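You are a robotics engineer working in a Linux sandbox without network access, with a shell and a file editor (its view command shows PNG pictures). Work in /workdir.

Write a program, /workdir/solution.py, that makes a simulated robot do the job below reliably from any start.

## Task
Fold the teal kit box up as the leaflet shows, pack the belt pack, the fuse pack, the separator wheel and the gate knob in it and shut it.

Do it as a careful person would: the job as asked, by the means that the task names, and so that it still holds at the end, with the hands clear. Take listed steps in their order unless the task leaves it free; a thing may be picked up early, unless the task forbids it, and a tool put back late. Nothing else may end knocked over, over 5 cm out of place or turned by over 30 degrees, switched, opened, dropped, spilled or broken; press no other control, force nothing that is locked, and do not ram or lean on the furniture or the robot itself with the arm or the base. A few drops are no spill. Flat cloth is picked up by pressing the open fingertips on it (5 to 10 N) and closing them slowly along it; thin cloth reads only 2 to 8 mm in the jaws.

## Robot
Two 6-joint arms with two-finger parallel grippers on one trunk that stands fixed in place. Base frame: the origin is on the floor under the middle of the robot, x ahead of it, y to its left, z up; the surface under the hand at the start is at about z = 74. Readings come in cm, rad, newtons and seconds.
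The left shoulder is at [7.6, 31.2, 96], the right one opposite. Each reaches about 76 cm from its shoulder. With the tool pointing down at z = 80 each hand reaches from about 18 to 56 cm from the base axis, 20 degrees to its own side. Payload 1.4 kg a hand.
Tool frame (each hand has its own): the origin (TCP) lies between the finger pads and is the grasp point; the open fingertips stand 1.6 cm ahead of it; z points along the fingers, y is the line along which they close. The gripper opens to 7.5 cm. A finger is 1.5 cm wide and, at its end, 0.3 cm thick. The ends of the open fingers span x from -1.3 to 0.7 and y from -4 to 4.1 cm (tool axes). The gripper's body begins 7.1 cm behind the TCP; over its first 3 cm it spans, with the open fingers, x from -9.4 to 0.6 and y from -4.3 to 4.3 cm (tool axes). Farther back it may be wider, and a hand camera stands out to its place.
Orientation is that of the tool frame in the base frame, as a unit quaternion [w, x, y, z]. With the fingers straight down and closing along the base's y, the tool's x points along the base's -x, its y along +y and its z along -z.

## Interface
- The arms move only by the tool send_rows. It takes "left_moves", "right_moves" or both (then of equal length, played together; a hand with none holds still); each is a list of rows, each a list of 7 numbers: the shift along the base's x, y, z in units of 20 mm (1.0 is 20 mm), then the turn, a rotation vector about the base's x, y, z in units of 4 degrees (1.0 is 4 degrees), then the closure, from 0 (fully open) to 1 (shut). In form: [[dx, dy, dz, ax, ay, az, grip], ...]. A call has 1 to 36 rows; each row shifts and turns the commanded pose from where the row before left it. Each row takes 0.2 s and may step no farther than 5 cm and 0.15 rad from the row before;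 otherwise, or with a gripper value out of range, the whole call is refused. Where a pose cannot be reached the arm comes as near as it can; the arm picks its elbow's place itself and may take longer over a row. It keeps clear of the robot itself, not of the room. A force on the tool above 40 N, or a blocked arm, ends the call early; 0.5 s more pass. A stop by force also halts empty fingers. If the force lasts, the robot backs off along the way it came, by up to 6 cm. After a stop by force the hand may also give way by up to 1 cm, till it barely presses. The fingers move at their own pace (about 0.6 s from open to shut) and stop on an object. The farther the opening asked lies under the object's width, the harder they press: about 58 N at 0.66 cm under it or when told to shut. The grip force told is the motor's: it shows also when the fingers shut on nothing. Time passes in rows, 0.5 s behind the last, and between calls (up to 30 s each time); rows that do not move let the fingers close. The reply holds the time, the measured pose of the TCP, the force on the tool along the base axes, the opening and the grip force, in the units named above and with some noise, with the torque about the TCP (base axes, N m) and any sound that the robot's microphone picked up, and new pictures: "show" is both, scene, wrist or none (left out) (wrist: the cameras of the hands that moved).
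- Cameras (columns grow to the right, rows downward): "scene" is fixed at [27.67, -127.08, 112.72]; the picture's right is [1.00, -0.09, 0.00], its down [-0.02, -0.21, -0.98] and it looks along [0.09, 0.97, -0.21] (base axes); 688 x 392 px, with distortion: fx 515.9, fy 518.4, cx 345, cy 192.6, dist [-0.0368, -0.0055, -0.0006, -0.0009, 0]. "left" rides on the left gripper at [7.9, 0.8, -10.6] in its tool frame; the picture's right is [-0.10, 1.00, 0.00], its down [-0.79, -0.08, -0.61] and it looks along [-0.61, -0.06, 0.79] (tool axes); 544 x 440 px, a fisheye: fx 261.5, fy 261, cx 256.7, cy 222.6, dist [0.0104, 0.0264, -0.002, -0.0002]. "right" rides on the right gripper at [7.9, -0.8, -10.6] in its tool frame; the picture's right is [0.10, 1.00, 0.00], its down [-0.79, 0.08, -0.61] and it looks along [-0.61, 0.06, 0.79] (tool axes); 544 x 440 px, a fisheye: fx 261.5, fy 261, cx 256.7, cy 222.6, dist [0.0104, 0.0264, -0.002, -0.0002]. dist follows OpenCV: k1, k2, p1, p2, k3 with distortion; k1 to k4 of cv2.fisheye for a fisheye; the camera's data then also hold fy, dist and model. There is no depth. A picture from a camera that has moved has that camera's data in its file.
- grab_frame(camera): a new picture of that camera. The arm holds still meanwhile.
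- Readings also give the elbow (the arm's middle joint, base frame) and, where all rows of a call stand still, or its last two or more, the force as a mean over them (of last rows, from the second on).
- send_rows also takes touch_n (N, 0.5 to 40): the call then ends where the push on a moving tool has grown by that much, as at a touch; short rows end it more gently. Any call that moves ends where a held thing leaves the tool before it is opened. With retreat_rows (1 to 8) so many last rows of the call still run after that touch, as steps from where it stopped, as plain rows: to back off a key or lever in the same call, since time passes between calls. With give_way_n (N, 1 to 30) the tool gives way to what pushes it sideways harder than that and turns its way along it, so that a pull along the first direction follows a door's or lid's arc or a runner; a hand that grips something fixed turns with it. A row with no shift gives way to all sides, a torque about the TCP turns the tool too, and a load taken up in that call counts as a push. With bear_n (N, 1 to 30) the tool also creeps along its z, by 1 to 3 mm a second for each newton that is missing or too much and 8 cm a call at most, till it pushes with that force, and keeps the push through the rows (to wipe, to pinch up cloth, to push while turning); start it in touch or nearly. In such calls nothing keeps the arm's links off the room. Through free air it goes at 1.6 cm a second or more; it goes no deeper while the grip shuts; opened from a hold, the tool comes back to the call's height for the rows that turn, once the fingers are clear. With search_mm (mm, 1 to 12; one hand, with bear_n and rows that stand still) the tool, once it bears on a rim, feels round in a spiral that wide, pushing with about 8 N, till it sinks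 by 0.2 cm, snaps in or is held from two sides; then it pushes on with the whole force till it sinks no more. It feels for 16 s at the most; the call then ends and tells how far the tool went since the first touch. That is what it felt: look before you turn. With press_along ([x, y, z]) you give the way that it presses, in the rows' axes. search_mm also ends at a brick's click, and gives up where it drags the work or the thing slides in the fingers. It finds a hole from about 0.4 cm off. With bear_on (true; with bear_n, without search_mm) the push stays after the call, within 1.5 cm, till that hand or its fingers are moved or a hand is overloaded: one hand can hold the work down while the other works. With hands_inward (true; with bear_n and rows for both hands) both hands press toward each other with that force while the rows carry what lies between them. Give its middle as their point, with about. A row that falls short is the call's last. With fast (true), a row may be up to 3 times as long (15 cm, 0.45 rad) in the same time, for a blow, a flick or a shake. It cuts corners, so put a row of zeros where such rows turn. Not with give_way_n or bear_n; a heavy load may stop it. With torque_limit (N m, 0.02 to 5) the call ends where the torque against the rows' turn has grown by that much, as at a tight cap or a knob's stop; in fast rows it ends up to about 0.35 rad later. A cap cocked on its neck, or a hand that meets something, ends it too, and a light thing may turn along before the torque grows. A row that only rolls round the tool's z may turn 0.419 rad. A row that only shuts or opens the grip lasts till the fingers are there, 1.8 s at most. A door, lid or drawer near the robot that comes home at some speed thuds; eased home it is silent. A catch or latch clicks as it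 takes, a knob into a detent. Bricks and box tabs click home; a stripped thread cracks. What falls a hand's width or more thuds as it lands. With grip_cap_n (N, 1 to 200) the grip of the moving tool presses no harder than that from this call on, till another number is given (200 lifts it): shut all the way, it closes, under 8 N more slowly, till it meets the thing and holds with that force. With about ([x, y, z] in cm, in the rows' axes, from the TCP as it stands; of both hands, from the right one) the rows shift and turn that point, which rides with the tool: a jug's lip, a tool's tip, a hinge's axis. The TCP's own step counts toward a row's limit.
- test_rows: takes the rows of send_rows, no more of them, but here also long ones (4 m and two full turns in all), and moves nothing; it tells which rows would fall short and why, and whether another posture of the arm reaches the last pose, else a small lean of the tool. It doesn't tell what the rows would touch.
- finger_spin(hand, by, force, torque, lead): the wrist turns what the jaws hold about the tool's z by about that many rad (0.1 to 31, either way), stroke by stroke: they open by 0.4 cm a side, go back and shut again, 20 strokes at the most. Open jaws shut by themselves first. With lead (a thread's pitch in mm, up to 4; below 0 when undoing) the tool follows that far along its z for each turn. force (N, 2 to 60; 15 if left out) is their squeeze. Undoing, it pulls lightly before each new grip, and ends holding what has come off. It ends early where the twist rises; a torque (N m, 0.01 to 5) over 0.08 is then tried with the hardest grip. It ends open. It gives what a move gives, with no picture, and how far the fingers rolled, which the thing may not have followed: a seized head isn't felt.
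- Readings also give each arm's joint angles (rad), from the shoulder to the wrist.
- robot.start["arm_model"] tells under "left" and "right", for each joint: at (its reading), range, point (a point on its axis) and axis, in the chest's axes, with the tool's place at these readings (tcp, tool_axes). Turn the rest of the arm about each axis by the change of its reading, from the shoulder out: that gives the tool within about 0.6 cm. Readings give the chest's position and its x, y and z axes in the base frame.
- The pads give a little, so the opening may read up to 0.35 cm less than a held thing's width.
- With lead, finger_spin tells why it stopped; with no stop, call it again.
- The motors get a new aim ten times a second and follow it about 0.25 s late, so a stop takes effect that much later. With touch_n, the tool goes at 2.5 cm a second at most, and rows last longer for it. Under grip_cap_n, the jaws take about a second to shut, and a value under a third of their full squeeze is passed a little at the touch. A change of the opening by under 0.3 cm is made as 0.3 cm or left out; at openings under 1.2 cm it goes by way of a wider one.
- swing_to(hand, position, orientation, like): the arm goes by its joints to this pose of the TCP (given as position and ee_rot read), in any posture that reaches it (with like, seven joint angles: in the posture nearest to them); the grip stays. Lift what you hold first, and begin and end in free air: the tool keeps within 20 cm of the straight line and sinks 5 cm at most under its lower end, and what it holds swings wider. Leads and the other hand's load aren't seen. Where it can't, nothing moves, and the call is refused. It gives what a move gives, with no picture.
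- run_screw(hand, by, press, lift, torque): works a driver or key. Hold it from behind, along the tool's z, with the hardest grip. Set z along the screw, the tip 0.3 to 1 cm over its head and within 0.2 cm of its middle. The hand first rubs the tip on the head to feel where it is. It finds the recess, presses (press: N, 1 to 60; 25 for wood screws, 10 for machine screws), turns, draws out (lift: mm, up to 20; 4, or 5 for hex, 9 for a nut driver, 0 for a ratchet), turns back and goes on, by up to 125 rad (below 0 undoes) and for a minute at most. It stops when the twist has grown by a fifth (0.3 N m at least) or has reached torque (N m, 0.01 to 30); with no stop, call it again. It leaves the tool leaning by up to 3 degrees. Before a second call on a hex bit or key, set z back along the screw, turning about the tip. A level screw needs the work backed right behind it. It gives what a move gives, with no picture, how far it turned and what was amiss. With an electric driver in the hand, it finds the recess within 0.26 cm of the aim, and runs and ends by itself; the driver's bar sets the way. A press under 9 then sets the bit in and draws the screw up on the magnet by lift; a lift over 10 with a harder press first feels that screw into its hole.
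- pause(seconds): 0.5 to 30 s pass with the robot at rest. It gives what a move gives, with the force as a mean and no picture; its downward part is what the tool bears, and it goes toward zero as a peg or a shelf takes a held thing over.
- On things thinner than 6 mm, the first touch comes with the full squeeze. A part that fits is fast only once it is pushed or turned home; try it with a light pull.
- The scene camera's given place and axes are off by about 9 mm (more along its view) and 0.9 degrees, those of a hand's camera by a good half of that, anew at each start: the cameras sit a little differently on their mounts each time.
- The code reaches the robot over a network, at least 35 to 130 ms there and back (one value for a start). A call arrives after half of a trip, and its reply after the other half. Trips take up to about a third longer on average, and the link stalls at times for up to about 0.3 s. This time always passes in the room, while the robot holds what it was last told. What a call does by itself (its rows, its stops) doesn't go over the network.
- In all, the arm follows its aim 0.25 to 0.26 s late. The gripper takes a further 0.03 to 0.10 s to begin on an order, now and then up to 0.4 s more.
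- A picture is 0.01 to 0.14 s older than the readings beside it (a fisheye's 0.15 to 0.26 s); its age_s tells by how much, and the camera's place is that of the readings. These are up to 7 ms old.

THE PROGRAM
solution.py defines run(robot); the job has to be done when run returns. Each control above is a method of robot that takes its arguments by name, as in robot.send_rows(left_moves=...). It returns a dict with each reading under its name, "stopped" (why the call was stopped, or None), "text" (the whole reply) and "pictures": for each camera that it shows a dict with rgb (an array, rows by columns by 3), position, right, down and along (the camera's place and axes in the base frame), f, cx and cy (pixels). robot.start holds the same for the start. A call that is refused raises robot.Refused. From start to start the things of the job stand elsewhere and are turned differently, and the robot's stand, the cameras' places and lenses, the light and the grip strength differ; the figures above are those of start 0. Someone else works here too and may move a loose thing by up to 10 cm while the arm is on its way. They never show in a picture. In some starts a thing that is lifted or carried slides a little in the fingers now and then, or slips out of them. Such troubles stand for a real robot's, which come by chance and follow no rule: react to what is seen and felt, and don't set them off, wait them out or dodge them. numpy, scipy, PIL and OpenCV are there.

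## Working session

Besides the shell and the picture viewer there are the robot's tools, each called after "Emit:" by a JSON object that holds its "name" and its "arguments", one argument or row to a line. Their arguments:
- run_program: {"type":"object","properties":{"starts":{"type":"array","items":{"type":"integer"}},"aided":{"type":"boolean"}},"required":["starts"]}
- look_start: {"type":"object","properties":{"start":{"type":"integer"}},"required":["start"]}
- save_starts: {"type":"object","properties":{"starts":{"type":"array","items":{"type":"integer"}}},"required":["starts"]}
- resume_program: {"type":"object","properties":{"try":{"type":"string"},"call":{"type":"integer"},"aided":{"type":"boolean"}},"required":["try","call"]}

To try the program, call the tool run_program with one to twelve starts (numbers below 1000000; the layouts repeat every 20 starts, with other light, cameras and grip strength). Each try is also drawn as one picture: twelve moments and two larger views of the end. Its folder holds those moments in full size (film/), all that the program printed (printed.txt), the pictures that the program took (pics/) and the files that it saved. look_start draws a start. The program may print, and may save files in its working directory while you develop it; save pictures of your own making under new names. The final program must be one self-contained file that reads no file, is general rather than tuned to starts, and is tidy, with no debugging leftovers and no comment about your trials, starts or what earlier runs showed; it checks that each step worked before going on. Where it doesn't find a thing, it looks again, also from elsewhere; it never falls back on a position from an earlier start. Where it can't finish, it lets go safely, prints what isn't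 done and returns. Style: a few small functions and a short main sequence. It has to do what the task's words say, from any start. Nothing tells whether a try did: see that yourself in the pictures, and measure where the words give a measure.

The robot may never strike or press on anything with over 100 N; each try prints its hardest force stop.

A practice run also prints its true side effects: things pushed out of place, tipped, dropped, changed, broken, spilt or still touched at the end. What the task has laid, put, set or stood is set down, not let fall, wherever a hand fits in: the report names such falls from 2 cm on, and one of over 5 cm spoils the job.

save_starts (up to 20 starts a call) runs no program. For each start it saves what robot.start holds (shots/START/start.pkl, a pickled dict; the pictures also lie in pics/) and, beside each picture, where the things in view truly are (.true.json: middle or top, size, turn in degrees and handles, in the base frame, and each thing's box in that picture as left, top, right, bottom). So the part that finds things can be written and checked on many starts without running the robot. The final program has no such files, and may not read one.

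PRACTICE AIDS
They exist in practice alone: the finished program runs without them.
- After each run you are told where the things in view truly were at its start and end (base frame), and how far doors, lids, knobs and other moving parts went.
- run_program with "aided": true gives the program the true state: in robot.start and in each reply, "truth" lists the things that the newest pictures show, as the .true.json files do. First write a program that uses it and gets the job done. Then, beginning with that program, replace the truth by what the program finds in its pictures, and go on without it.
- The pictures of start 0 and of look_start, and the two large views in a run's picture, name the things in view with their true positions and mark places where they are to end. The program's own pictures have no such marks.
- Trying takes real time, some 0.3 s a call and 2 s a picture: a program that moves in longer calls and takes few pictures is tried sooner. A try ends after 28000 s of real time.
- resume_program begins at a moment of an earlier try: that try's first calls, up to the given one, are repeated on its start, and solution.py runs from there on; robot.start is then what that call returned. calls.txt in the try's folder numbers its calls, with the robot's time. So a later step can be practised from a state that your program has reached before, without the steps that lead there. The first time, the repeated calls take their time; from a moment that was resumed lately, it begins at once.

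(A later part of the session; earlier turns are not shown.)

```bash
cd /workdir/dev; cat p1_geometry.py p2_belief.py
```

```text
import contextlib
import itertools
import re

import cv2
import numpy as np
from scipy import ndimage
from scipy.spatial.transform import Rotation

HANDS = ("left", "right")
OTHER = {"left": "right", "right": "left"}
OUTWARD = {"left": 1, "right": -1}  # each hand's own side, along y
TABLE = 74.0  # height of the bench; lengths are in cm and angles in degrees throughout
CARD = 0.15  # half the card's thickness


class Failed(Exception):
    """A step that could not be done."""


class Amiss(Failed):
    """A try that has to be broken off, and may be made again."""


# ---------------------------------------------------------------- poses (4 x 4 matrices)

X, Y, Z = np.eye(3)


def turn(axis, deg, at=(0, 0, 0)):
    """Rotation about the unit vector `axis` through the point `at`."""
    k = np.array([[0, -axis[2], axis[1]], [axis[2], 0, -axis[0]], [-axis[1], axis[0], 0]])
    a = np.radians(deg)
    t = np.eye(4)
    t[:3, :3] += np.sin(a) * k + (1 - np.cos(a)) * k @ k
    t[:3, 3] = at - t[:3, :3] @ at
    return t


def shift(*v):
    t = np.eye(4)
    t[:3, 3] = np.hstack(v)
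    return t


def twist(v):
    """Pose from a shift and a rotation vector."""
    angle = np.linalg.norm(v[3:])
    return shift(v[:3]) @ turn(v[3:] / max(angle, 1e-12), angle)


def frame(position, axes):
    t = shift(position)
    t[:3, :3] = Rotation.from_matrix(np.array(axes, float).T).as_matrix()
    return t


def apply(t, points):
    return np.asarray(points, float) @ t[:3, :3].T + t[:3, 3]


def between(a, b):
    """Shift and rotation vector that lead from pose a to pose b."""
    return np.r_[b[:3, 3] - a[:3, 3], Rotation.from_matrix(b[:3, :3] @ a[:3, :3].T).as_rotvec(degrees=True)]


def moved(a, step):
    b = twist(np.r_[0, 0, 0, step[3:]]) @ a
    b[:3, 3] = a[:3, 3] + step[:3]
    return b


inv = np.linalg.inv


def unit(v):
    return v / np.maximum(np.linalg.norm(v, axis=-1, keepdims=True), 1e-9)


def polar(radius, angle):
    return radius * np.array([np.cos(np.radians(angle)), np.sin(np.radians(angle))])


# ---------------------------------------------------------------- the arms

JOINTS = [0, 1, 3, 4, 5, 6]
# What the readings may be off by: joint zeros, sag per N m, the arm's foot, the camera's mount.
ARM_ERRORS = np.r_[1, 2, 2, 3, 2, 2, 0.1, 0.15, 0.6, 1, 0.8, 0.5, 0.4, 0.4, 0.8, 0.1, 0.55, 0.55, 0.55, 0.6, 0.6, 0.6]
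JOINT_SPRINGS = np.array([5, 5, 5, 0.175, 0.175, 0.175])  # N m for each degree that a joint is off its aim
LINK_MASSES = np.array([1.47, 0.98, 0.47, 0.4, 0.6])


class Arm:
    def __init__(self, start, hand):
        model, chest = start["arm_model"][hand], np.array(start["chest position"])
        self.zero = np.degrees(model["at"])[JOINTS]
        self.limits = np.degrees(model["range"])[JOINTS] + (2, -2)
        self.points = np.array(model["point"])[JOINTS] + chest
        self.axes = unit(np.array(model["axis"])[JOINTS])
        self.tool = frame(model["tcp"] + chest, model["tool_axes"])

    def chain(self, q):
        """Tool pose, joint places and joint axes as the robot reads them at the joint angles q."""
        t, points, axes = np.eye(4), [], []
        for axis, point, change in zip(self.axes, self.points, q - self.zero):
            points.append(apply(t, point))
            axes.append(t[:3, :3] @ axis)
            t = t @ turn(axis, change, point)
        return t @ self.tool, np.array(points), np.array(axes)

    def error(self, q, errors):
        """The transform from the tool's read pose to its true one."""
        tool, points, axes = self.chain(q)
        weights = np.vstack([(points[1:5] + points[2:]) / 2, apply(tool, (-3.5, 0, -9))])
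        torque = [0.098 * LINK_MASSES[j:] @ np.cross(weights[j:] - points[j + 1], -Z) @ axes[j + 1] for j in range(4)]
        true = self.chain(q + errors[:6] + np.r_[0, errors[6:10] * torque, 0])[0]
        foot = shift(self.points[0])
        return foot @ twist(errors[10:16]) @ inv(foot) @ true @ inv(tool)

    def lead(self, q, force):
        """The transform by which the aim has to lead the tool for it to push with this force."""
        tool, points, axes = self.chain(q)
        torque = np.cross(axes, apply(tool, (0, 0, 1.5)) - points) @ force / 100
        return self.chain(q + torque / JOINT_SPRINGS)[0] @ inv(tool)

    def solve(self, pose, q):
        """Joint angles near q for a read pose, and how far they miss it."""
        for _ in range(30):
            tool, points, axes = self.chain(q)
            miss = between(tool, pose) * [1, 1, 1, 0.3, 0.3, 0.3]
            if np.linalg.norm(miss) < 0.02:
                break
            jacobian = np.vstack([np.radians(np.cross(axes, tool[:3, 3] - points).T), 0.3 * axes.T])
            step = np.linalg.solve(jacobian.T @ jacobian + 2e-4 * np.eye(6), jacobian.T @ miss)
            q = np.clip(q + step * min(1, 30 / np.abs(step).max()), *self.limits.T)
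        return q, np.linalg.norm(miss)


# ---------------------------------------------------------------- the box
# Box frame: origin in the middle of the floor, x toward the far side wall, y toward the lid.

def both_halves(half):
    return half + [(-x, y) for x, y in half[::-1]]


def box_panels():
    """Each panel's parent, a point on its crease, the crease's axis and its outline in the flat blank."""
    panels = {
        "floor": (None, None, None, both_halves([(9.65, -8.17), (9.65, 8.17)])),
        "front": ("floor", (0, -8.17, 0), -X, both_halves([(9.65, -13.66), (9.65, -8.17)])),
        "rim": ("front", (0, -13.66, 0), -X, both_halves([(9.4, -14.34), (9.4, -13.66)])),
        "inner": ("rim", (0, -14.34, 0), -X, both_halves([(9.1, -19.6), (9.4, -14.34)])),
        "back": ("floor", (0, 8.17, 0), X, both_halves([(9.6, 8.17), (9.6, 13.66)])),
        "lid": ("back", (0, 13.66, 0), X, both_halves([(9.24, 13.66), (9.24, 28.96)])),
        "flap": ("lid", (0, 28.96, 0), X, both_halves([(8.7, 28.96), (7.5, 33.55)])),
    }
    side = [(9.65, -7.8), (15.15, -7.8), (15.15, 7.8), (9.65, 7.8)]
    ear = [(9.95, 7.8), (14.96, 7.8), (14.96, 11.78), (14, 13.75), (9.95, 13.75)]
    wing = [(9.24, 14.2), (10.6, 14.8), (11.9, 16), (12.96, 17.6), (13.86, 19.5), (13.86, 26.4), (9.24, 28.25)]
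    for name, s in (("near", -1), ("far", 1)):
        panels[name + " side"] = ("floor", (9.65 * s, 0, 0), -s * Y, [(s * x, y) for x, y in side][::s])
        panels[name + " wing"] = ("lid", (9.24 * s, 0, 0), -s * Y, [(s * x, y) for x, y in wing][::s])
        for end, e in (("front", -1), ("back", 1)):
            outline = [(s * x, e * y) for x, y in ear][::s * e]
            panels[f"{name} {end} ear"] = (name + " side", (0, 7.8 * e, 0), e * X, outline)
    return panels


PANELS = box_panels()
CREASES = list(PANELS)[1:]


def panel_poses(angles):
    """For each panel, the transform from the flat blank to the box frame."""
    poses = {"floor": np.eye(4)}
    for name in CREASES:
        parent, at, axis, _ = PANELS[name]
        poses[name] = poses[parent] @ turn(axis, angles.get(name, 0), at)
    return poses


def hanging_on(creases):
    """The panels that these creases move."""
    children = [name for name in CREASES if PANELS[name][0] in creases]
    return [*creases, *hanging_on(children)] if children else list(creases)


def edge_samples():
    """Points along all panel edges, with outward normals, panel numbers and whether the edge is a cut one."""
    rows = []
    for number, (_, _, _, outline) in enumerate(PANELS.values()):
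        for a, b in zip(np.array(outline), np.roll(outline, -1, 0)):
            length, along = np.linalg.norm(b - a), unit(b - a)
            for t in np.arange(0.35, length - 0.25, 0.5):
                p, normal = a + t * along, np.array([along[1], -along[0]])
                joined = any(cv2.pointPolygonTest(np.float32(o[3]), tuple(p + 0.03 * normal), False) > 0
                             for o in PANELS.values())
                rows.append([*p, 0, *normal, 0, number, not joined])
    rows = np.array(rows)
    return rows[:, :3], rows[:, 3:6], rows[:, 6].astype(int), rows[:, 7] > 0


EDGE_POINTS, EDGE_NORMALS, EDGE_PANEL, EDGE_CUT = edge_samples()


def edge_points(angles, inset=0):
    """The points along the panels' edges, in the box frame."""
    poses = np.array(list(panel_poses(angles).values()))[EDGE_PANEL]
    return np.einsum("nij,nj->ni", poses[:, :3, :3], EDGE_POINTS - inset * EDGE_NORMALS) + poses[:, :3, 3]


def first_hit(poses, eye, points):
    """Where the rays from eye through points first meet the card, in units of the way to the points."""
    nearest = np.full(len(points), np.inf)
    for name, pose in poses.items():
        back = inv(pose)
        e, p = apply(back, eye), apply(back, points)
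        t = e[2] / (e[2] - p[:, 2] + 1e-12)
        hit = (e + t[:, None] * (p - e))[:, :2]
        corners = np.array(PANELS[name][3])
        normals = (np.roll(corners, -1, 0) - corners)[:, ::-1] * [1, -1]
        inside = (hit @ normals.T < (corners * normals).sum(1)).all(1) & (t > 0)
        nearest[inside] = np.minimum(nearest, t)[inside]
    return nearest


# ---------------------------------------------------------------- pictures

def project(picture, points):
    """Pixels of points given in the camera's frame."""
    k = picture["dist"]
    r = np.hypot(points[..., 0], points[..., 1]) + 1e-9
    a = np.arctan2(r, points[..., 2])
    if picture["model"] == "fisheye":
        radius = a * np.polyval([k[3], k[2], k[1], k[0], 1], np.minimum(a, 1.6) ** 2)
    else:
        a = np.tan(np.minimum(a, 1.0))
        radius = a * np.polyval([k[4], k[1], k[0], 1], a ** 2)
    return points[..., :2] * (radius / r)[..., None] * [picture["f"], picture["fy"]] + [picture["cx"], picture["cy"]]


def sample(image, pixels):
    return ndimage.map_coordinates(image, [pixels[..., 1], pixels[..., 0]], order=1)


def fingertip_pixels(images):
    """The two open fingertips, from several pictures of one hand camera: only the fingers stay dark in all."""
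    value = cv2.GaussianBlur(np.max([image.max(-1) for image in images], 0).astype(np.float32), (0, 0), 0.6)
    level = (np.percentile(value[240:330, 100:420], 15) + np.percentile(value[120:200, 120:400], 10)) / 2
    dark = cv2.resize(value, None, fx=4, fy=4, interpolation=cv2.INTER_CUBIC) < level
    labels = cv2.connectedComponents(dark[:1200].astype(np.uint8))[1]
    tips = []
    for left in (440, 1160):
        strip = labels[:, left:left + 480]
        rows, columns = np.nonzero(strip == np.bincount(strip[1040:1160].ravel(), minlength=2)[1:].argmax() + 1)
        top = rows < rows.min() + 12
        tips.append([columns[top].mean() + left, rows[top].mean()])
    return (np.array(tips) - 1.5) / 4


# ---------------------------------------------------------------- what is known of arms and box

ARM_PART = {hand: slice(22 * i, 22 * i + 22) for i, hand in enumerate(HANDS)}
BOX_PART, CREASE_PART, PLAY_PART = slice(44, 47), slice(47, 47 + len(CREASES)), slice(-6, None)
PLAY = np.r_[0.08, 0.08, 0.08, 0.2, 0.2, 0.2]  # what a single picture's pose is off by, beyond the arm's errors
WIDE_SEARCH, CLOSE_SEARCH = (40, 28, 20, 14, 9, 6, 4, 3), (20, 13, 8, 5, 3)  # pixels, in turn
SEEN_TIPS = np.array([[0.55, -3.85, 1.35], [0.55, 3.85, 1.35]])  # in the tool frame


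class View:
    """A hand camera's picture with the arm's readings."""

    def __init__(self, hand, picture, readings):
        self.hand, self.picture = hand, picture
        self.q = read_joints(readings, hand)
        self.tool = read_pose(readings, hand)
        self.camera = frame(picture["position"], [picture[axis] for axis in ("right", "down", "along")])
        self.rgb = cv2.GaussianBlur(picture["rgb"].astype(np.float32), (0, 0), 0.6)
        self.chroma, self.value = self.rgb[..., 1] - self.rgb[..., 0], self.rgb.max(-1)
        self.white = np.percentile(self.value[::4, ::4], 90)


def read_joints(readings, hand):
    return np.degrees(readings[hand + "_joint angles"])[JOINTS]


def read_pose(readings, hand):
    return frame(readings[hand + "_position"], Rotation.from_quat(np.roll(readings[hand + "_ee_rot"], -1)).as_matrix().T)


def box_at(x, y, yaw):
    return shift(x, y, TABLE + CARD) @ turn(Z, yaw)


class Belief:
    """A Kalman filter over both arms' errors, the box's place and its crease angles, fed with edges in pictures."""

    def __init__(self, start):
        self.arms = {hand: Arm(start, hand) for hand in HANDS}
        spread = np.r_[ARM_ERRORS, ARM_ERRORS, 3, 3, 5, np.full(len(CREASES), 0.1), PLAY]
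        self.x, self.cov = np.zeros(len(spread)), np.diag(spread ** 2)
        self.x[BOX_PART] = 40, -5, 0
        self.loose = np.zeros(len(CREASES), bool)  # the creases that are neither flat nor locked

    @property
    def place(self):
        return self.x[BOX_PART].copy()

    def box(self, x=None):
        return box_at(*(self.x if x is None else x)[BOX_PART])

    def angles(self, x=None):
        return dict(zip(CREASES, (self.x if x is None else x)[CREASE_PART]))

    def error(self, hand, q, x=None):
        return self.arms[hand].error(q, (self.x if x is None else x)[ARM_PART[hand]])

    def camera(self, view, x=None):
        x = self.x if x is None else x
        return self.error(view.hand, view.q, x) @ view.camera @ twist(x[ARM_PART[view.hand]][16:]) @ twist(x[PLAY_PART])

    def loosen(self, cm, deg):
        """The box may have moved by about so much, and its loose panels by a little."""
        self.cov[BOX_PART, BOX_PART] += np.diag([cm, cm, deg]) ** 2
        self.cov[CREASE_PART, CREASE_PART] += np.diag(self.loose * min(2 * deg, 3)) ** 2

    def expect(self, crease, angle, spread):
        self.reset(CREASE_PART.start + CREASES.index(crease), angle, spread)
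        self.loose[CREASES.index(crease)] = spread > 1

    def reset(self, i, mean, spread):
        self.x[i], self.cov[i], self.cov[:, i] = mean, 0, 0
        self.cov[i, i] = spread ** 2

    def jacobian(self, function, x, indices):
        value = function(x)
        jacobian = np.zeros(value.shape + x.shape)
        for i in indices:
            nudged = x.copy()
            nudged[i] += 1e-3
            jacobian[..., i] = (function(nudged) - value) * 1e3
        return value, jacobian

    def solve(self, x, jacobian, residual, weight):
        """One Gauss-Newton step from x: the new mean and covariance."""
        prior = inv(self.cov)
        cov = inv(prior + jacobian.T @ (jacobian * weight[:, None]))
        return x + cov @ (jacobian.T @ (weight * residual) + prior @ (self.x - x)), cov

    def see_fingertips(self, views):
        """Fixes where the camera sits on its hand."""
        view, part = views[0], ARM_PART[views[0].hand]
        tips = fingertip_pixels([v.picture["rgb"] for v in views]).ravel()
        mount = np.mean([inv(v.tool) @ v.camera for v in views], 0)
        x = self.x
        for _ in range(3):
            pixels, jacobian = self.jacobian(
                lambda s: project(view.picture, apply(inv(mount @ twist(s[part][16:])), SEEN_TIPS)).ravel(),
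                x, range(part.start + 16, part.stop))
            x, cov = self.solve(x, jacobian, tips - pixels, np.full(4, 0.4 ** -2))
        self.x, self.cov = x, cov

    def outline(self, view, x):
        """Where the camera should see teal end: places in the blank, panel numbers, pixels and outward directions."""
        poses = panel_poses(self.angles(x))
        stack = np.array(list(poses.values()))[EDGE_PANEL]
        to_camera = inv(self.camera(view, x)) @ self.box(x)
        eye = inv(to_camera)[:3, 3]
        points = edge_points(self.angles(x))
        normals, faces = np.einsum("nij,nj->ni", stack[:, :3, :3], EDGE_NORMALS), stack[:, :3, 2]
        sight = unit(eye - points)
        outward = np.cross(np.cross(faces, normals), sight)
        outward = unit(outward * np.sign((outward * normals).sum(1))[:, None])
        face = CARD * np.sign((np.where(EDGE_CUT[:, None], sight, outward) * faces).sum(1))[:, None]
        inner, close, outer = (np.isfinite(first_hit(poses, eye, points + d * outward)) for d in (-0.4, 0.15, 0.4))
        shown = EDGE_CUT & (first_hit(poses, eye, points + 0.05 * normals) > 0.998)
        band = 2 * CARD * (sight * normals).sum(1) / np.linalg.norm(eye - points, axis=1) * view.picture["f"]
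        bare = shown & (band > 1.4) & (points[:, 2] > 1)  # the brown cut face shows, wide enough to be told from teal
        own = np.flatnonzero(~close & ~outer & (shown & inner | ~EDGE_CUT) | bare & inner)
        seen = np.r_[own, np.flatnonzero(bare & close & outer)]
        sign = np.where(np.arange(len(seen)) < len(own), 1, -1)[:, None]
        points = points[seen] + sign * (face * faces)[seen]
        pixels = project(view.picture, apply(to_camera, points))
        normals = unit(project(view.picture, apply(to_camera, points + 0.05 * sign * outward[seen])) - pixels)
        return np.c_[EDGE_POINTS[seen] + sign * face[seen] * Z, np.ones(len(seen))], EDGE_PANEL[seen], pixels, normals

    def fit(self, view, widths, ignored=()):
        """Fits the box's outline to a picture, searching so many pixels far in turn. Changes nothing."""
        for i, spread in enumerate(PLAY):
            self.reset(i - 6, 0, spread)
        x, everything = self.x.copy(), np.arange(len(self.x))
        for width in widths:
            flat, panel, pixels, normals = self.outline(view, x)
            offset, found, due = find_edges(view, pixels, normals, width)
            counted = ~np.isin(panel, [list(PANELS).index(name) for name in ignored])
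            found, due = found & counted, due & counted
            flat, panel, normals = flat[found], panel[found], normals[found]
            targets = (pixels[found] * normals).sum(1) + offset[found]

            def places(s):
                return inv(self.camera(view, s)) @ self.box(s) @ np.array(list(panel_poses(self.angles(s)).values()))

            poses, changes = self.jacobian(places, x, np.r_[everything[ARM_PART[view.hand]], everything[44:]])

            def across(p):
                return (project(view.picture, np.einsum("nij,nj->ni", p[panel, :3], flat)) * normals).sum(1)

            now = across(poses)
            jacobian = np.array([(across(poses + 1e-3 * changes[..., i]) - now) * 1e3 for i in everything]).T
            start, scale = x, max(0.7, width / 5)
            for _ in range(4):
                residual = targets - now - jacobian @ (x - start)
                x, cov = self.solve(x, jacobian, residual, 0.5 / (scale ** 2 + residual ** 2))
        return x, cov, int((np.abs(residual) < 1.2).sum()), int(due.sum())

    def see(self, view, widths=CLOSE_SEARCH, ignored=()):
        """Takes in a picture if it shows the box about as expected. Tells whether it does; None if it cannot tell."""
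        x, cov, matched, due = self.fit(view, widths, ignored)
        SEEN.append(f"{matched}/{due}")  # dbg
        if matched > max(25, 0.6 * due):
            self.x, self.cov = x, cov
            return True
        return False if due > 60 else None

    def find(self, view, cm=12, deg=36, ignored=()):
        """As see, for a box that may be this far from where it was."""
        teal, lit = view.chroma / (view.value + 15), view.value > 0.36 * view.white
        evidence = cv2.GaussianBlur(np.float32(teal > 0.15) - np.float32((teal < 0.05) & lit), (0, 0), 2)
        points = edge_points(self.angles(), 0.6)[::5]
        shifts = np.array(list(itertools.product(np.arange(-cm, cm + 1, 1.5), repeat=2)))
        to_camera, before, guesses = inv(self.camera(view)), (self.x.copy(), self.cov.copy()), []
        for turned in range(-deg, deg + 1, 4):
            place = self.place + (0, 0, turned)
            tried = apply(box_at(*place), points) + np.c_[shifts, np.zeros(len(shifts))][:, None]
            score = sample(evidence, project(view.picture, apply(to_camera, tried))).sum(1)
            guesses.append((score.max(), *(place + (*shifts[score.argmax()], 0))))
        for i, mean, spread in zip(range(BOX_PART.start, BOX_PART.stop), max(guesses)[1:], (6, 6, 10)):
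            self.reset(i, mean, spread)
        if max(guesses)[0] > 0.25 * len(points) and self.see(view, WIDE_SEARCH, ignored):
            return True
        self.x, self.cov = before
        return False

    def agreement(self, view, x):
        """How many points of the outline a picture bears out, less half of those it should and does not."""
        offset, found, due = find_edges(view, *self.outline(view, x)[2:], 5)
        near = found * np.exp(-(offset / 3) ** 2)
        return near.sum() - 0.5 * (due * (1 - near)).sum()

    def measure(self, view, creases, choices):
        """Finds the box in a picture, and which of the choices of angles some creases have. Tells whether it did."""
        unsure = hanging_on(creases)
        if not (self.see(view, WIDE_SEARCH, unsure) or self.find(view, ignored=unsure)):
            return False
        states = np.tile(self.x, (len(choices), 1))
        states[:, [CREASE_PART.start + CREASES.index(crease) for crease in creases]] = choices
        for crease, angle in zip(creases, choices[np.argmax([self.agreement(view, x) for x in states])]):
            self.expect(crease, angle, 6)
        return self.see(view)


def find_edges(view, pixels, normals, width):
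    """Along each normal: the offset at which teal ends, whether it was found and whether it was due."""
    steps = np.arange(-width - 3, width + 3.1, 0.5)
    line = pixels[:, None] + normals[:, None] * steps[:, None]
    along = normals[:, None, ::-1] * [1.5, -1.5]
    chroma, value = (sum(sample(image, line + k * along) for k in (-1, 0, 1)) / 3 for image in (view.chroma, view.value))
    teal, lit = chroma / (value + 15), value > 0.36 * view.white
    drop = (chroma[:, 4:-8] - chroma[:, 8:-4]) / view.white
    steps, rows = steps[6:-6], np.arange(len(line))
    score = drop * ((teal[:, :-12] > 0.18) & (np.minimum(teal[:, 8:-4], teal[:, 12:]) < 0.14) & lit[:, 9:-3])
    best = (score * np.exp(-(steps / width) ** 2)).argmax(1).clip(1, len(steps) - 2)
    a, b, c = (drop[rows, best + i] for i in (-1, 0, 1))
    offset = steps[best] + 0.5 * np.clip(0.5 * (a - c) / np.minimum(a - 2 * b + c, -1e-6), -1, 1)
    return offset, score[rows, best] > 0.05, (lit | (teal > 0.2)).mean(1) > 0.8
```

```bash
cd /workdir/dev; cat p4_bench.py p5_things.py p7_lid.py p8_main.py
```

```text
# ---------------------------------------------------------------- the bench and the things on it

# Each thing's length, width and height, and its place in the box.
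THINGS = {"belt pack": ((7.5, 4.5, 1.8), (3.6, 2.3)), "fuse pack": ((5.5, 3.5, 1.7), (-4.3, 2.6)),
          "separator wheel": ((4.4, 4.4, 1.8), (3.4, -3.5)), "gate knob": ((4.0, 4.0, 2.0), (-3.4, -3.5))}
FINE = np.dstack(np.meshgrid(np.arange(10, 90, 0.25), np.arange(-70, 70, 0.25), indexing="ij"))
GRID = FINE[::4, ::4]  # the cells of the bench's map, 1 cm wide
# Where the left hand looks from, the right one alike: place, yaw and lean.
OVERVIEWS = [((33, 36, 96), 0, (8, 0)), ((47, 34, 94), 0, (-17, 0))]
BOX_VIEWS = [((36, 22, 94), -20, (0, 0)), ((40, 14, 90), -80, (0, 15)), ((42, 12, 88), 10, (-15, 20)),
             ((34, 14, 88), -45, (10, 20))]


def station(hand, place, yaw, lean):
    s = OUTWARD[hand]
    return hand_at((place[0], s * place[1] - 3, place[2]), s * yaw, (lean[0], s * lean[1]))


def colour_maps(belief, view, height):
    """Where a view shows which colour, on a level plane. Colours are told by how they differ from the wood's."""
    points = np.dstack([FINE, np.full(FINE.shape[:2], TABLE + height)])
    pixels = np.float32(project(view.picture, apply(inv(belief.camera(view)), points)))
    rgb = cv2.remap(view.rgb, pixels, None, cv2.INTER_LINEAR) + 4
    tint = np.log(np.dstack([rgb[..., 0] / rgb[..., 1], rgb[..., 2] / rgb[..., 1], rgb.max(-1) / view.white]))
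    woody = (np.abs(tint - (0.27, -0.45, 0)) < (0.17, 0.23, 0.7)).all(-1)
    wood = np.median(np.r_[tint[woody], [(0.26, -0.4, -0.1)]], 0)
    red, blue, light = np.moveaxis(tint - wood, -1, 0)
    warmth = (rgb[..., 0] - rgb[..., 2]) / view.white / np.exp(wood[2])
    return {"wood": (np.abs(red) < 0.11) & (np.abs(blue) < 0.14) & (light > -0.6),
            "teal": (red < -0.5) & (blue < 0.55),
            "belt pack": (red - blue > 0.3) & (blue < -0.1) & (red < 0.6),
            "fuse pack": (blue > 0.58) & (red < -0.3),
            "separator wheel": (red > 0.4) & (red + blue > 0.4),
            "gate knob": (warmth < 0.2) & (light < -0.15) & (np.abs(red + 0.13) < 0.27) & (np.abs(blue - 0.25) < 0.3)}


def sightings(belief, view):
    """The things that a view shows whole, each as (doubt, name, x, y, direction of its length)."""
    maps, eye, found = colour_maps(belief, view, 0.9), belief.camera(view)[:3, 3], []
    for name, (size, _) in THINGS.items():
        mask = cv2.morphologyEx(np.uint8(maps[name]), cv2.MORPH_CLOSE, np.ones((3, 3)))
        for contour in cv2.findContours(mask, cv2.RETR_EXTERNAL, cv2.CHAIN_APPROX_SIMPLE)[0]:
            hull = cv2.convexHull(contour)
            middle, sides, angle = cv2.minAreaRect(np.float32(FINE[hull[:, 0, 1], hull[:, 0, 0]]))
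            slant = np.linalg.norm(middle - eye[:2]) / (eye[2] - TABLE)
            excess = np.sort(sides)[::-1] + 0.25 - size[:2]
            if slant < 1.6 and -1 < excess.min() and excess.max() < 0.8 + 2 * slant:
                blob = cv2.fillConvexPoly(np.zeros_like(mask), hull, 1)
                ring = cv2.dilate(blob, np.ones((13, 13))) > cv2.dilate(blob, np.ones((7, 7)))
                alone = (maps["wood"] | maps["teal"])[ring].mean()
                if alone > 0.4 and mask[blob > 0].mean() > 0.5:
                    found.append((slant + 3 * (1 - alone), name, *middle, angle + 90 * (sides[0] < sides[1])))
    return found


def cover(points):
    """The cells within the convex hull of points."""
    cells = np.int32(np.round(points[:, :2] - GRID[0, 0]))[:, ::-1]
    return cv2.fillConvexPoly(np.zeros(GRID.shape[:2], np.uint8), cv2.convexHull(cells.copy()), 1) > 0


def box_cover(belief):
    """The cells under the box."""
    points = apply(belief.box(), edge_points(belief.angles()))
    return np.any([cover(points[EDGE_PANEL == i]) for i in range(len(PANELS))], 0)


def radius(name):
    length, width, _ = THINGS[name][0]
    return length / 2 if length == width else np.hypot(length, width) / 2


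class Bench:
    """Where the bench's top is free, where the things lie, and where the box can be worked on."""

    def __init__(self, belief, views):
        seen = sorted((found for view in views for found in sightings(belief, view)), reverse=True)
        self.places = {name: np.array(place) for _, name, *place in seen}
        top = np.any([colour_maps(belief, view, 0)["wood"][::4, ::4] for view in views], 0)
        top |= ndimage.binary_dilation(box_cover(belief))
        for name in self.places:
            top |= self.distance(name) < radius(name) + 1
        parts = ndimage.label(ndimage.binary_opening(ndimage.binary_closing(top), np.ones((3, 3))))[0]
        top = ndimage.binary_fill_holes(parts == np.bincount(parts[parts > 0]).argmax())
        x, y = GRID[:, 0, 0], GRID[0, :, 1]
        edge = x[np.argmax(top[:, np.abs(y) < 45].mean(1) > 0.75)]
        leaflet = x[np.argmax((x > 45) & ~top[:, np.abs(y + 4) < 24].all(1))]
        self.top = top & (x >= edge)[:, None]
        self.far = np.clip(leaflet - 18, 34, 37)  # the box's x for work on its far half
        self.near = min(np.clip(edge + 18, 42, 49), max(leaflet - 14.5, 39.3))  # and on its near half
        print(f"edge {edge} leaflet {leaflet} far {self.far} near {self.near}", {k[:4]: v for k, v in self.places.items()})  # dbg

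    def distance(self, name):
        return np.linalg.norm(GRID - self.places[name][:2], axis=-1)

    def route(self, belief, name, penalty):
        """A way on which a thing can slide, clear of all else, to a cell with a low penalty."""
        free = self.top & ~box_cover(belief)
        for other in set(self.places) - {name}:
            free &= self.distance(other) > radius(other)
        room = ndimage.distance_transform_edt(free) - radius(name)
        steps, toll = np.hypot(*np.mgrid[-1:2, -1:2]), 3 * np.maximum(2 - room, 0) ** 2
        total = ending = penalty + 10 * np.maximum(4 - room, 0)
        for _ in range(80):
            total = np.minimum(total, ndimage.grey_erosion(total, structure=-steps) + toll)
        cells = [np.unravel_index(self.distance(name).argmin(), total.shape)]
        while total[cells[-1]] < ending[cells[-1]]:
            i, j = cells[-1]
            di, dj = divmod((total[i - 1:i + 2, j - 1:j + 2] + steps + 99 * (steps == 0)).argmin(), 3)
            cells.append((i + di - 1, j + dj - 1))
        return [GRID[cell] for cell in cells[:0:-4][::-1]]


def survey(rig):
    """Finds the blank, calibrates both arms on it and maps the bench."""
    belief, views = rig.belief, []
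    for place in OVERVIEWS + BOX_VIEWS:
        rig.move({hand: [station(hand, *place)] for hand in HANDS}, grip=dict.fromkeys(HANDS, OPEN), speed=15)
        views += [rig.view(hand) for hand in HANDS]
    for hand in HANDS:
        belief.see_fingertips([view for view in views if view.hand == hand])
    first = next((view for view in views[5:] + views[:5] if belief.find(view, 21, 76)), None)
    if first is None:
        raise Failed("the flat box was not found")
    for view in views:
        if view is not first:
            belief.see(view, WIDE_SEARCH)
    rig.park("left", "right")
    return Bench(belief, views)


# ---------------------------------------------------------------- moving the things

SHOULDERS = {"left": np.array([6.0, 31.0]), "right": np.array([6.0, -31.0])}
GRASP = hand_at((-0.7, 0, 0.35), 0, (-10, 0))  # the tool, from the middle of a thing's underside


def hand_for(place):
    return "left" if place[1] > -4 else "right"


def easy_lean(hand, place):
    """How a hand leans to reach far out, and to keep off the robot's own body close in."""
    way = place[:2] - SHOULDERS[hand]
    return (np.interp(place[0], (20, 30), (20, 0)), 0) - np.interp(np.linalg.norm(way), (42, 54, 62, 72), (0, 20, 36, 55)) * unit(way)


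def reaching(hand, place, height):
    """A pose for the fingers' end anywhere on a hand's side of the bench."""
    s, (x, y) = OUTWARD[hand], place[:2] - SHOULDERS[hand]
    lean = easy_lean(hand, place) + (0, s * np.interp(place[0], (50, 58), (0, 10)))
    return hand_at((*place[:2], TABLE + height), np.clip(s * np.degrees(np.arctan2(y, x)) - 80, -112, -50) * s, lean)


def awkwardness(hand, places, margin):
    """By how many cm places miss lying a margin inside the patch where a hand can grasp at any yaw."""
    outside = np.maximum(np.linalg.norm(places - SHOULDERS[hand], axis=-1) - 48, 34 - places[..., 0])
    return np.maximum(outside + margin, 0)


def glance(rig, bench, hand, name):
    """Looks for a thing from where a hand is, and notes all that it sees from near. Tells whether it saw it."""
    seen = sorted(sightings(rig.belief, rig.view(hand)), reverse=True)
    bench.places.update({thing: np.array(place) for doubt, thing, *place in seen if doubt < 1.5 or thing == name})
    note_things(rig, bench, seen)  # dbg
    return any(thing == name for _, thing, *_ in seen)


def seek(rig, bench, name):
    """Looks all over the bench for a thing."""
    bench.places.pop(name, None)
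    for place in OVERVIEWS + [((30, 42, 92), -50, (5, 0)), ((44, 44, 90), 20, (-10, -10)), ((38, 14, 99), -10, (0, 0))]:
        for hand in HANDS:
            rig.move({hand: [station(hand, *place)]}, grip={hand: OPEN}, speed=14)
            found = glance(rig, bench, hand, name)
            rig.park(hand)
            if found:
                return
    raise Failed(f"the {name} was not found")


def hover(rig, bench, name, pose_at):
    """Brings a hand over a thing, till a look from there shows that it is still where it was."""
    for _ in range(4):
        if name not in bench.places:
            seek(rig, bench, name)
        before, hand = bench.places[name], hand_for(bench.places[name])
        rig.move({hand: [shift(0, 0, 8) @ pose_at(hand, before)]}, grip={hand: OPEN}, speed=14)
        if not glance(rig, bench, hand, name):
            rig.park(hand)
            del bench.places[name]
        elif np.linalg.norm((bench.places[name] - before)[:2]) < 2:
            return hand
        else:
            raise Amiss(f"the {name} has been moved")
    raise Failed(f"the {name} does not show from near")


def slide(rig, bench, name, zone):
    """Slides a thing under the fingertips, to where it is out of a zone and easy to grasp."""
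    height = THINGS[name][0][2]
    hand = hover(rig, bench, name, lambda hand, place: reaching(hand, place, height))
    margin = ndimage.distance_transform_edt(~zone) - ndimage.distance_transform_edt(zone) - radius(name)
    way = bench.route(rig.belief, name, 50 * np.maximum(2.5 - margin, 0) + 15 * awkwardness(hand, GRID, 2.5))
    start = reaching(hand, bench.places[name], height)
    rig.move({hand: [shift(0, 0, z) @ start for z in (4, 0.8)]}, grip={hand: SHUT}, speed=6)
    rig.press(hand, inv(rig.box) @ start, 7)
    end, lead = apply(rig.pose(hand), TIP)[:2], np.zeros(2)
    grabbed = end - bench.places[name][:2]
    for place in way + way[-1:] * 3:
        if np.linalg.norm(place - end) > 0.8:
            rig.move({hand: [reaching(hand, place + lead, height - 0.3)]}, speed=5, push={hand: -3 * Z})
            end = apply(rig.pose(hand), TIP)[:2]
            lead = np.clip(lead + 0.7 * (place - end), -5, 5)
    bench.places[name][:2] = end - grabbed
    rig.move({hand: [reaching(hand, end, height + z) for z in (0, 2, 8)]}, speed=6, grip={hand: [SHUT, SHUT, OPEN]})
    glance(rig, bench, hand, name)
    rig.park(hand)


def misplaced(bench, name, zone):
    """Whether a thing lies in a zone, or where it is hard to grasp."""
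    place = bench.places[name][:2]
    return awkwardness(hand_for(place), place, 0) > 0 or (zone & (bench.distance(name) < radius(name))).any()


def clear(rig, bench, zone):
    """Slides the things out of a zone and within easy reach, the outermost first."""
    for _ in range(10):
        names = [name for name in bench.places if misplaced(bench, name, zone)]
        if not names:
            return
        try:
            slide(rig, bench, max(names, key=lambda name: abs(bench.places[name][1])), zone)
        except Amiss as why:
            print(f"Again: {why}.")
            rig.withdraw()
    raise Failed("the things could not be got out of the way")


def grasp_pose(hand, name, place):
    """The tool's pose for grasping a thing across its width."""
    length, width, _ = THINGS[name][0]
    way = place[:2] - SHOULDERS[hand]
    handy = np.degrees(np.arctan2(way[1], way[0])) - 15 * OUTWARD[hand]
    yaw = handy if length == width else handy + (place[2] - handy + 90) % 180 - 90
    return shift(*place[:2], TABLE) @ turn(Z, yaw) @ GRASP


def pick(rig, bench, name):
    """Grasps a thing and lifts it a little. Gives the hand that has it."""
    hand = hover(rig, bench, name, lambda hand, place: grasp_pose(hand, name, place))
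    pose = grasp_pose(hand, name, bench.places[name])
    rig.move({hand: [shift(0, 0, 3) @ pose]}, speed=6)
    lag = between(rig.pose(hand), rig.goal[hand])[:3].clip(-0.7, 0.7)
    rig.move({hand: [shift(lag) @ pose]}, speed=4)
    rig.move({hand: [shift(lag) @ pose]}, grip={hand: SHUT}, grip_cap_n=35)
    note(rig, f"grasp {rig.now[hand + '_grip_width']}", [hand])  # dbg
    carry(rig, hand, name, [shift(0, 0, 1.8) @ pose], 4)
    return hand


def carry(rig, hand, name, poses, speed):
    """Moves a hand that holds a thing, and makes sure that it still does."""
    rig.move({hand: poses}, speed=speed, carrying=True)
    if abs(rig.now[hand + "_grip_width"] - THINGS[name][0][1]) > 0.9:
        raise Amiss(f"the {name} is not in the fingers")


def put_in(rig, bench, hand, name):
    """Carries a thing over the front wall or the lid, and sets it down at its place in the box."""
    (length, width, _), place = THINGS[name]
    held = turn(Z, 90 * (hand == "right" and length == width)) @ GRASP
    way = [shift(place[0], -15, z) @ held for z in (2.5, 7.5)]
    if hand == "left":
        card = edge_points(rig.belief.angles())
        brink = card[card[:, 2] > 9, 1].min(initial=20) - 5.5
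        way = [shift(0, 33, 2.5) @ held] + [shift(0, v, rig.headroom(hand)) @ turn(Y, -15) @ held for v in (30, brink)]

    def at(height):
        return rig.box @ shift(*place, CARD + height) @ held

    carry(rig, hand, name, [rig.box @ pose for pose in way] + [at(7.3)], 10)
    rig.belief.loosen(0.3, 0.7)
    rig.belief.see(rig.view(hand))
    carry(rig, hand, name, [at(7), at(1)], 5)
    rig.move({hand: [at(-0.3)]}, speed=2, push={hand: -2 * Z})
    note(rig, f"set {rig.now[hand + '_grip_width']}", [hand])  # dbg
    rig.move({hand: [at(0)] * 4}, grip={hand: closure(width + 1.2)}, grip_cap_n=200)
    rig.move({hand: [at(3), at(9)]}, speed=6)
    rig.move({hand: [at(11)]}, grip={hand: OPEN})
    if not glance(rig, bench, hand, name):
        del bench.places[name]
    rig.move({hand: [rig.box @ pose for pose in way[:0:-1]]}, speed=14)


def is_packed(rig, bench, name):
    """Whether a thing was last seen inside the box."""
    return name in bench.places and (np.abs(apply(inv(rig.box), (*bench.places[name][:2], TABLE))[:2]) < (8, 6.5)).all()


def pack(rig, bench, name):
    for _ in range(7):
        if name not in bench.places:
            seek(rig, bench, name)
        if is_packed(rig, bench, name):
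            return
        hand, zone = hand_for(bench.places[name]), ndimage.binary_dilation(box_cover(rig.belief), iterations=5)
        try:
            if misplaced(bench, name, zone):
                slide(rig, bench, name, zone)
                continue
            put_in(rig, bench, pick(rig, bench, name), name)
        except Amiss as why:
            print(f"Again: {why}.")
            rig.move({hand: [rig.goal[hand]] * 4}, grip={hand: OPEN}, grip_cap_n=200)
        rig.park(hand)
    raise Failed(f"the {name} could not be packed")


# ---------------------------------------------------------------- the lid

LID = ("back", "lid", "flap")
LID_STATES = list(itertools.product((0, 12, 22, 32, 40, 48, 56, 64, 72, 81, 90), range(0, 91, 10)))
RIM_HOLD = hand_at((0, -8.0, 5.9), -35, (0, -35))
BACKSTOP = hand_at((0, 9.6, -CARD), 0, (0, 12))


def on_panel(name, v, off, back, lid, flap=0):
    """Height and place along the box of the point of a panel that is at v in the flat blank and `off` its inside."""
    return apply(panel_poses({"back": back, "lid": lid, "flap": flap})[name], (0, v, off))[1:]


def behind(back, lid, out=0):
    """The left hand's shut fingers behind the lid: a wedge under its end while it is low, then farther down on it."""
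    lean = np.interp(back + lid, (15, 65, 180), (58, 32, 24))
    slope = max(back + lid, 107 - lean)
    v, z = on_panel("lid", 28.96, 0, back, lid) - polar(np.interp(back + lid, (75, 120), (3.5, 8)), slope) + polar(0.4, slope - 90)
    return hand_at((0, v + out, max(z, 1.5)), 0, (-5, lean))


def lift_lid(rig):
    """Pinches the flap and lifts the flat lid by it, so that it stays ajar."""
    def pinch(back, along=2.2):
        lid, flap = max(rig.angle("lid") - back, 0), rig.angle("flap") - 0.45 * back
        return hand_at((0, *on_panel("flap", 28.96 + along, 0, back, lid, flap)), 0, (0, 90 - flap - lid - back))

    enter(rig, "left", pinch(0, 8), 0.5)
    rig.go("left", pinch(0, 6), pinch(0), speed=4)
    rig.go("left", pinch(0), grip=SHUT, grip_cap_n=12)
    note(rig, f"pinched {rig.now['left_grip_width']}", ["left"])  # dbg
    rig.go("left", *map(pinch, (10, 20, 30, 40, 50, 62)), speed=4)
    rig.wait(5)
    rig.go("left", pinch(46), pinch(30), speed=4)
    rig.go("left", pinch(30), grip=0.5, grip_cap_n=200)
    rig.go("left", pinch(30, 7), speed=5)
    rig.belief.expect("back", 22, 6)
    rig.belief.expect("lid", 0, 4)


def push_lid(rig, back, lid):
    """Pushes the lid from behind, from where it stands to these angles."""
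    now = rig.angle("back"), max(rig.angle("lid"), 0)
    start = behind(*now, 5)
    rig.go("left", shift(0, 0, max(0, 10 - apply(start, TIP)[2])) @ start, start, grip=SHUT)
    way = np.linspace(now, (back, max(lid, now[1])), 9)
    rig.go("left", *[behind(*angles) for angles in way], speed=4, push=[0 * Y] + [-1.5 * Y] * 8)
    note(rig, "pushed", ["left"], cam="right")  # dbg


def raise_back(rig):
    """Folds the back wall up; it springs back about half way, with the lid standing on it."""
    hold(rig, "right", RIM_HOLD, 12)
    if rig.angle("back") < 12:
        lift_lid(rig)
    else:
        push_lid(rig, 88, 40)
        rig.wait(5)
        rig.go("left", behind(75, 32), behind(62, 26), behind(45, 18, 2), behind(45, 18, 9), speed=6)
    rig.park("left", "right")


def jaws(upper, lower, up=0):
    """The right hand's pose and closure with its fingers' ends at two points (v, z) of the box's middle plane."""
    v, z = np.subtract(upper, lower)
    gap = min(np.hypot(v, z) - 0.3, 7.5)
    return finger_at((0, *upper), 0, (0, -np.degrees(np.arctan2(z, v))), 1, gap) @ shift(0, 0, -up), closure(gap)


def corner(lid, flap, on_lid, on_flap, ahead):
    """Points on the outside of the lid and of its flap, so far from the crease between them."""
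    return (on_panel("lid", 28.96 - on_lid, -0.25, 90, lid) + (ahead, 0),
            on_panel("flap", 28.96 + on_flap, -0.3, 90, lid, flap) + (ahead, 0))


def tuck_flap(rig):
    """Brings the lid down, bends its flap in behind the front wall and presses it home."""
    hold(rig, "right", RIM_HOLD, 12)
    push_lid(rig, 90, 48)
    rig.go("right", shift(0, -3, 1.5) @ RIM_HOLD, hand_at((0, -15, 10), 0, (0, -25)), speed=6)
    rig.go("left", behind(90, 55), behind(90, 66), speed=3, push=-Z)
    note(rig, "down", ["left"], cam="right")  # dbg
    first = corner(65, rig.angle("flap") + 8, 2.6, 2.3, -0.5)
    rig.go("right", hand_at((0, -14, 16), 0, (0, -25)), jaws(*first, up=4)[0], grip=jaws(*first)[1], speed=6)
    rig.go("right", jaws(*first)[0], speed=3)
    note(rig, "touch", ["right"], cam="right left", side=1)  # dbg
    rig.go("left", shift(0, 2, 2.5) @ behind(90, 64), *[shift(0, v, z) @ BACKSTOP for v, z in ((2, 10), (0.7, 2), (0, 0.8))], speed=6)
    rig.press("left", BACKSTOP, 12)
    note(rig, "corner", cam="right left")  # dbg
    ahead = rig.tip("left")[1] - 9.1
    upper, lower = corner(64, 116, 3.5, 2.7, ahead)
    for push in 2, 3, 4, 5:
        rig.play("right", [(*jaws(upper, lower), push * Y)], 2)
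        note(rig, "in", ["right"], cam="right left", side=1)  # dbg
        if rig.tip("right", 1)[1] > upper[0] - 0.3:
            break
    upper, lower = corner(81, 106, 3.3, 2.3, ahead)
    rig.play("right", [(*jaws(*corner(74, 114, 3.5, 2.5, ahead)), push * Y - Z), (*jaws(upper, lower), (push - 1) * Y - Z)], 2)
    note(rig, "tucked", ["right"], cam="right left scene", side=1)  # dbg
    home = (ahead - 3.8, 5.6), (ahead - 11.4, 4)
    rig.play("right", [(*jaws(upper, (ahead + v, 6.4)), -Z) for v in (-7.4, -8.4, -9.6, -10.8)] + [(*jaws(*home), -3 * Z)], 2)
    note(rig, "home", ["right"], cam="right left", side=1)  # dbg
    rig.go("right", jaws(*home, 7)[0], speed=3)
    rig.go("left", *[shift(0, v, z) @ BACKSTOP for v, z in ((0, 0.5), (3, 2), (5, 12))], speed=4)
    rig.park("left", "right")


def work_lid(rig, bench, how, done, failure):
    def work(_):
        if rig.angle("back") < 12:
            bring_box(rig, bench, 38, -4)
        how(rig)

    def check():
        states = [(90, 90, 90)] + [(*state, rig.angle("flap")) for state in LID_STATES]
        inspect(rig, "right", (2, -8), LID, states, 22)

    repeat(rig, done, work, check, failure)


# ---------------------------------------------------------------- the job

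def fold_up(rig, bench):
    """The leaflet's steps up to the standing back wall. The box is slid to where the hands reach each crease."""
    fold(rig, bench, "far side", (bench.far, -11.5), (84, 108))
    fold(rig, bench, "near side", (bench.near, -11.5), (84, 108))
    for half, place in ("near", (bench.near, -11.5)), ("far", (bench.far, -9)):
        for end in "back", "front":
            fold(rig, bench, f"{half} {end} ear", place, (72, 112))
    lock_front(rig, bench)
    fold(rig, bench, "far wing", (bench.far, -9), (90, 115))
    fold(rig, bench, "near wing", (bench.near, -10.5), (90, 115))
    fold(rig, bench, "flap", (39.5, -10.5), (55, 90))
    work_lid(rig, bench, raise_back, lambda: rig.angle("back") > 30, "the back wall does not stay up")


def job(rig, bench):
    fold_up(rig, bench)
    for name in THINGS:
        pack(rig, bench, name)
        mark(rig, bench, name[:4])  # dbg
    work_lid(rig, bench, tuck_flap, lambda: min(map(rig.angle, LID)) > 82, "the lid does not stay shut")
```

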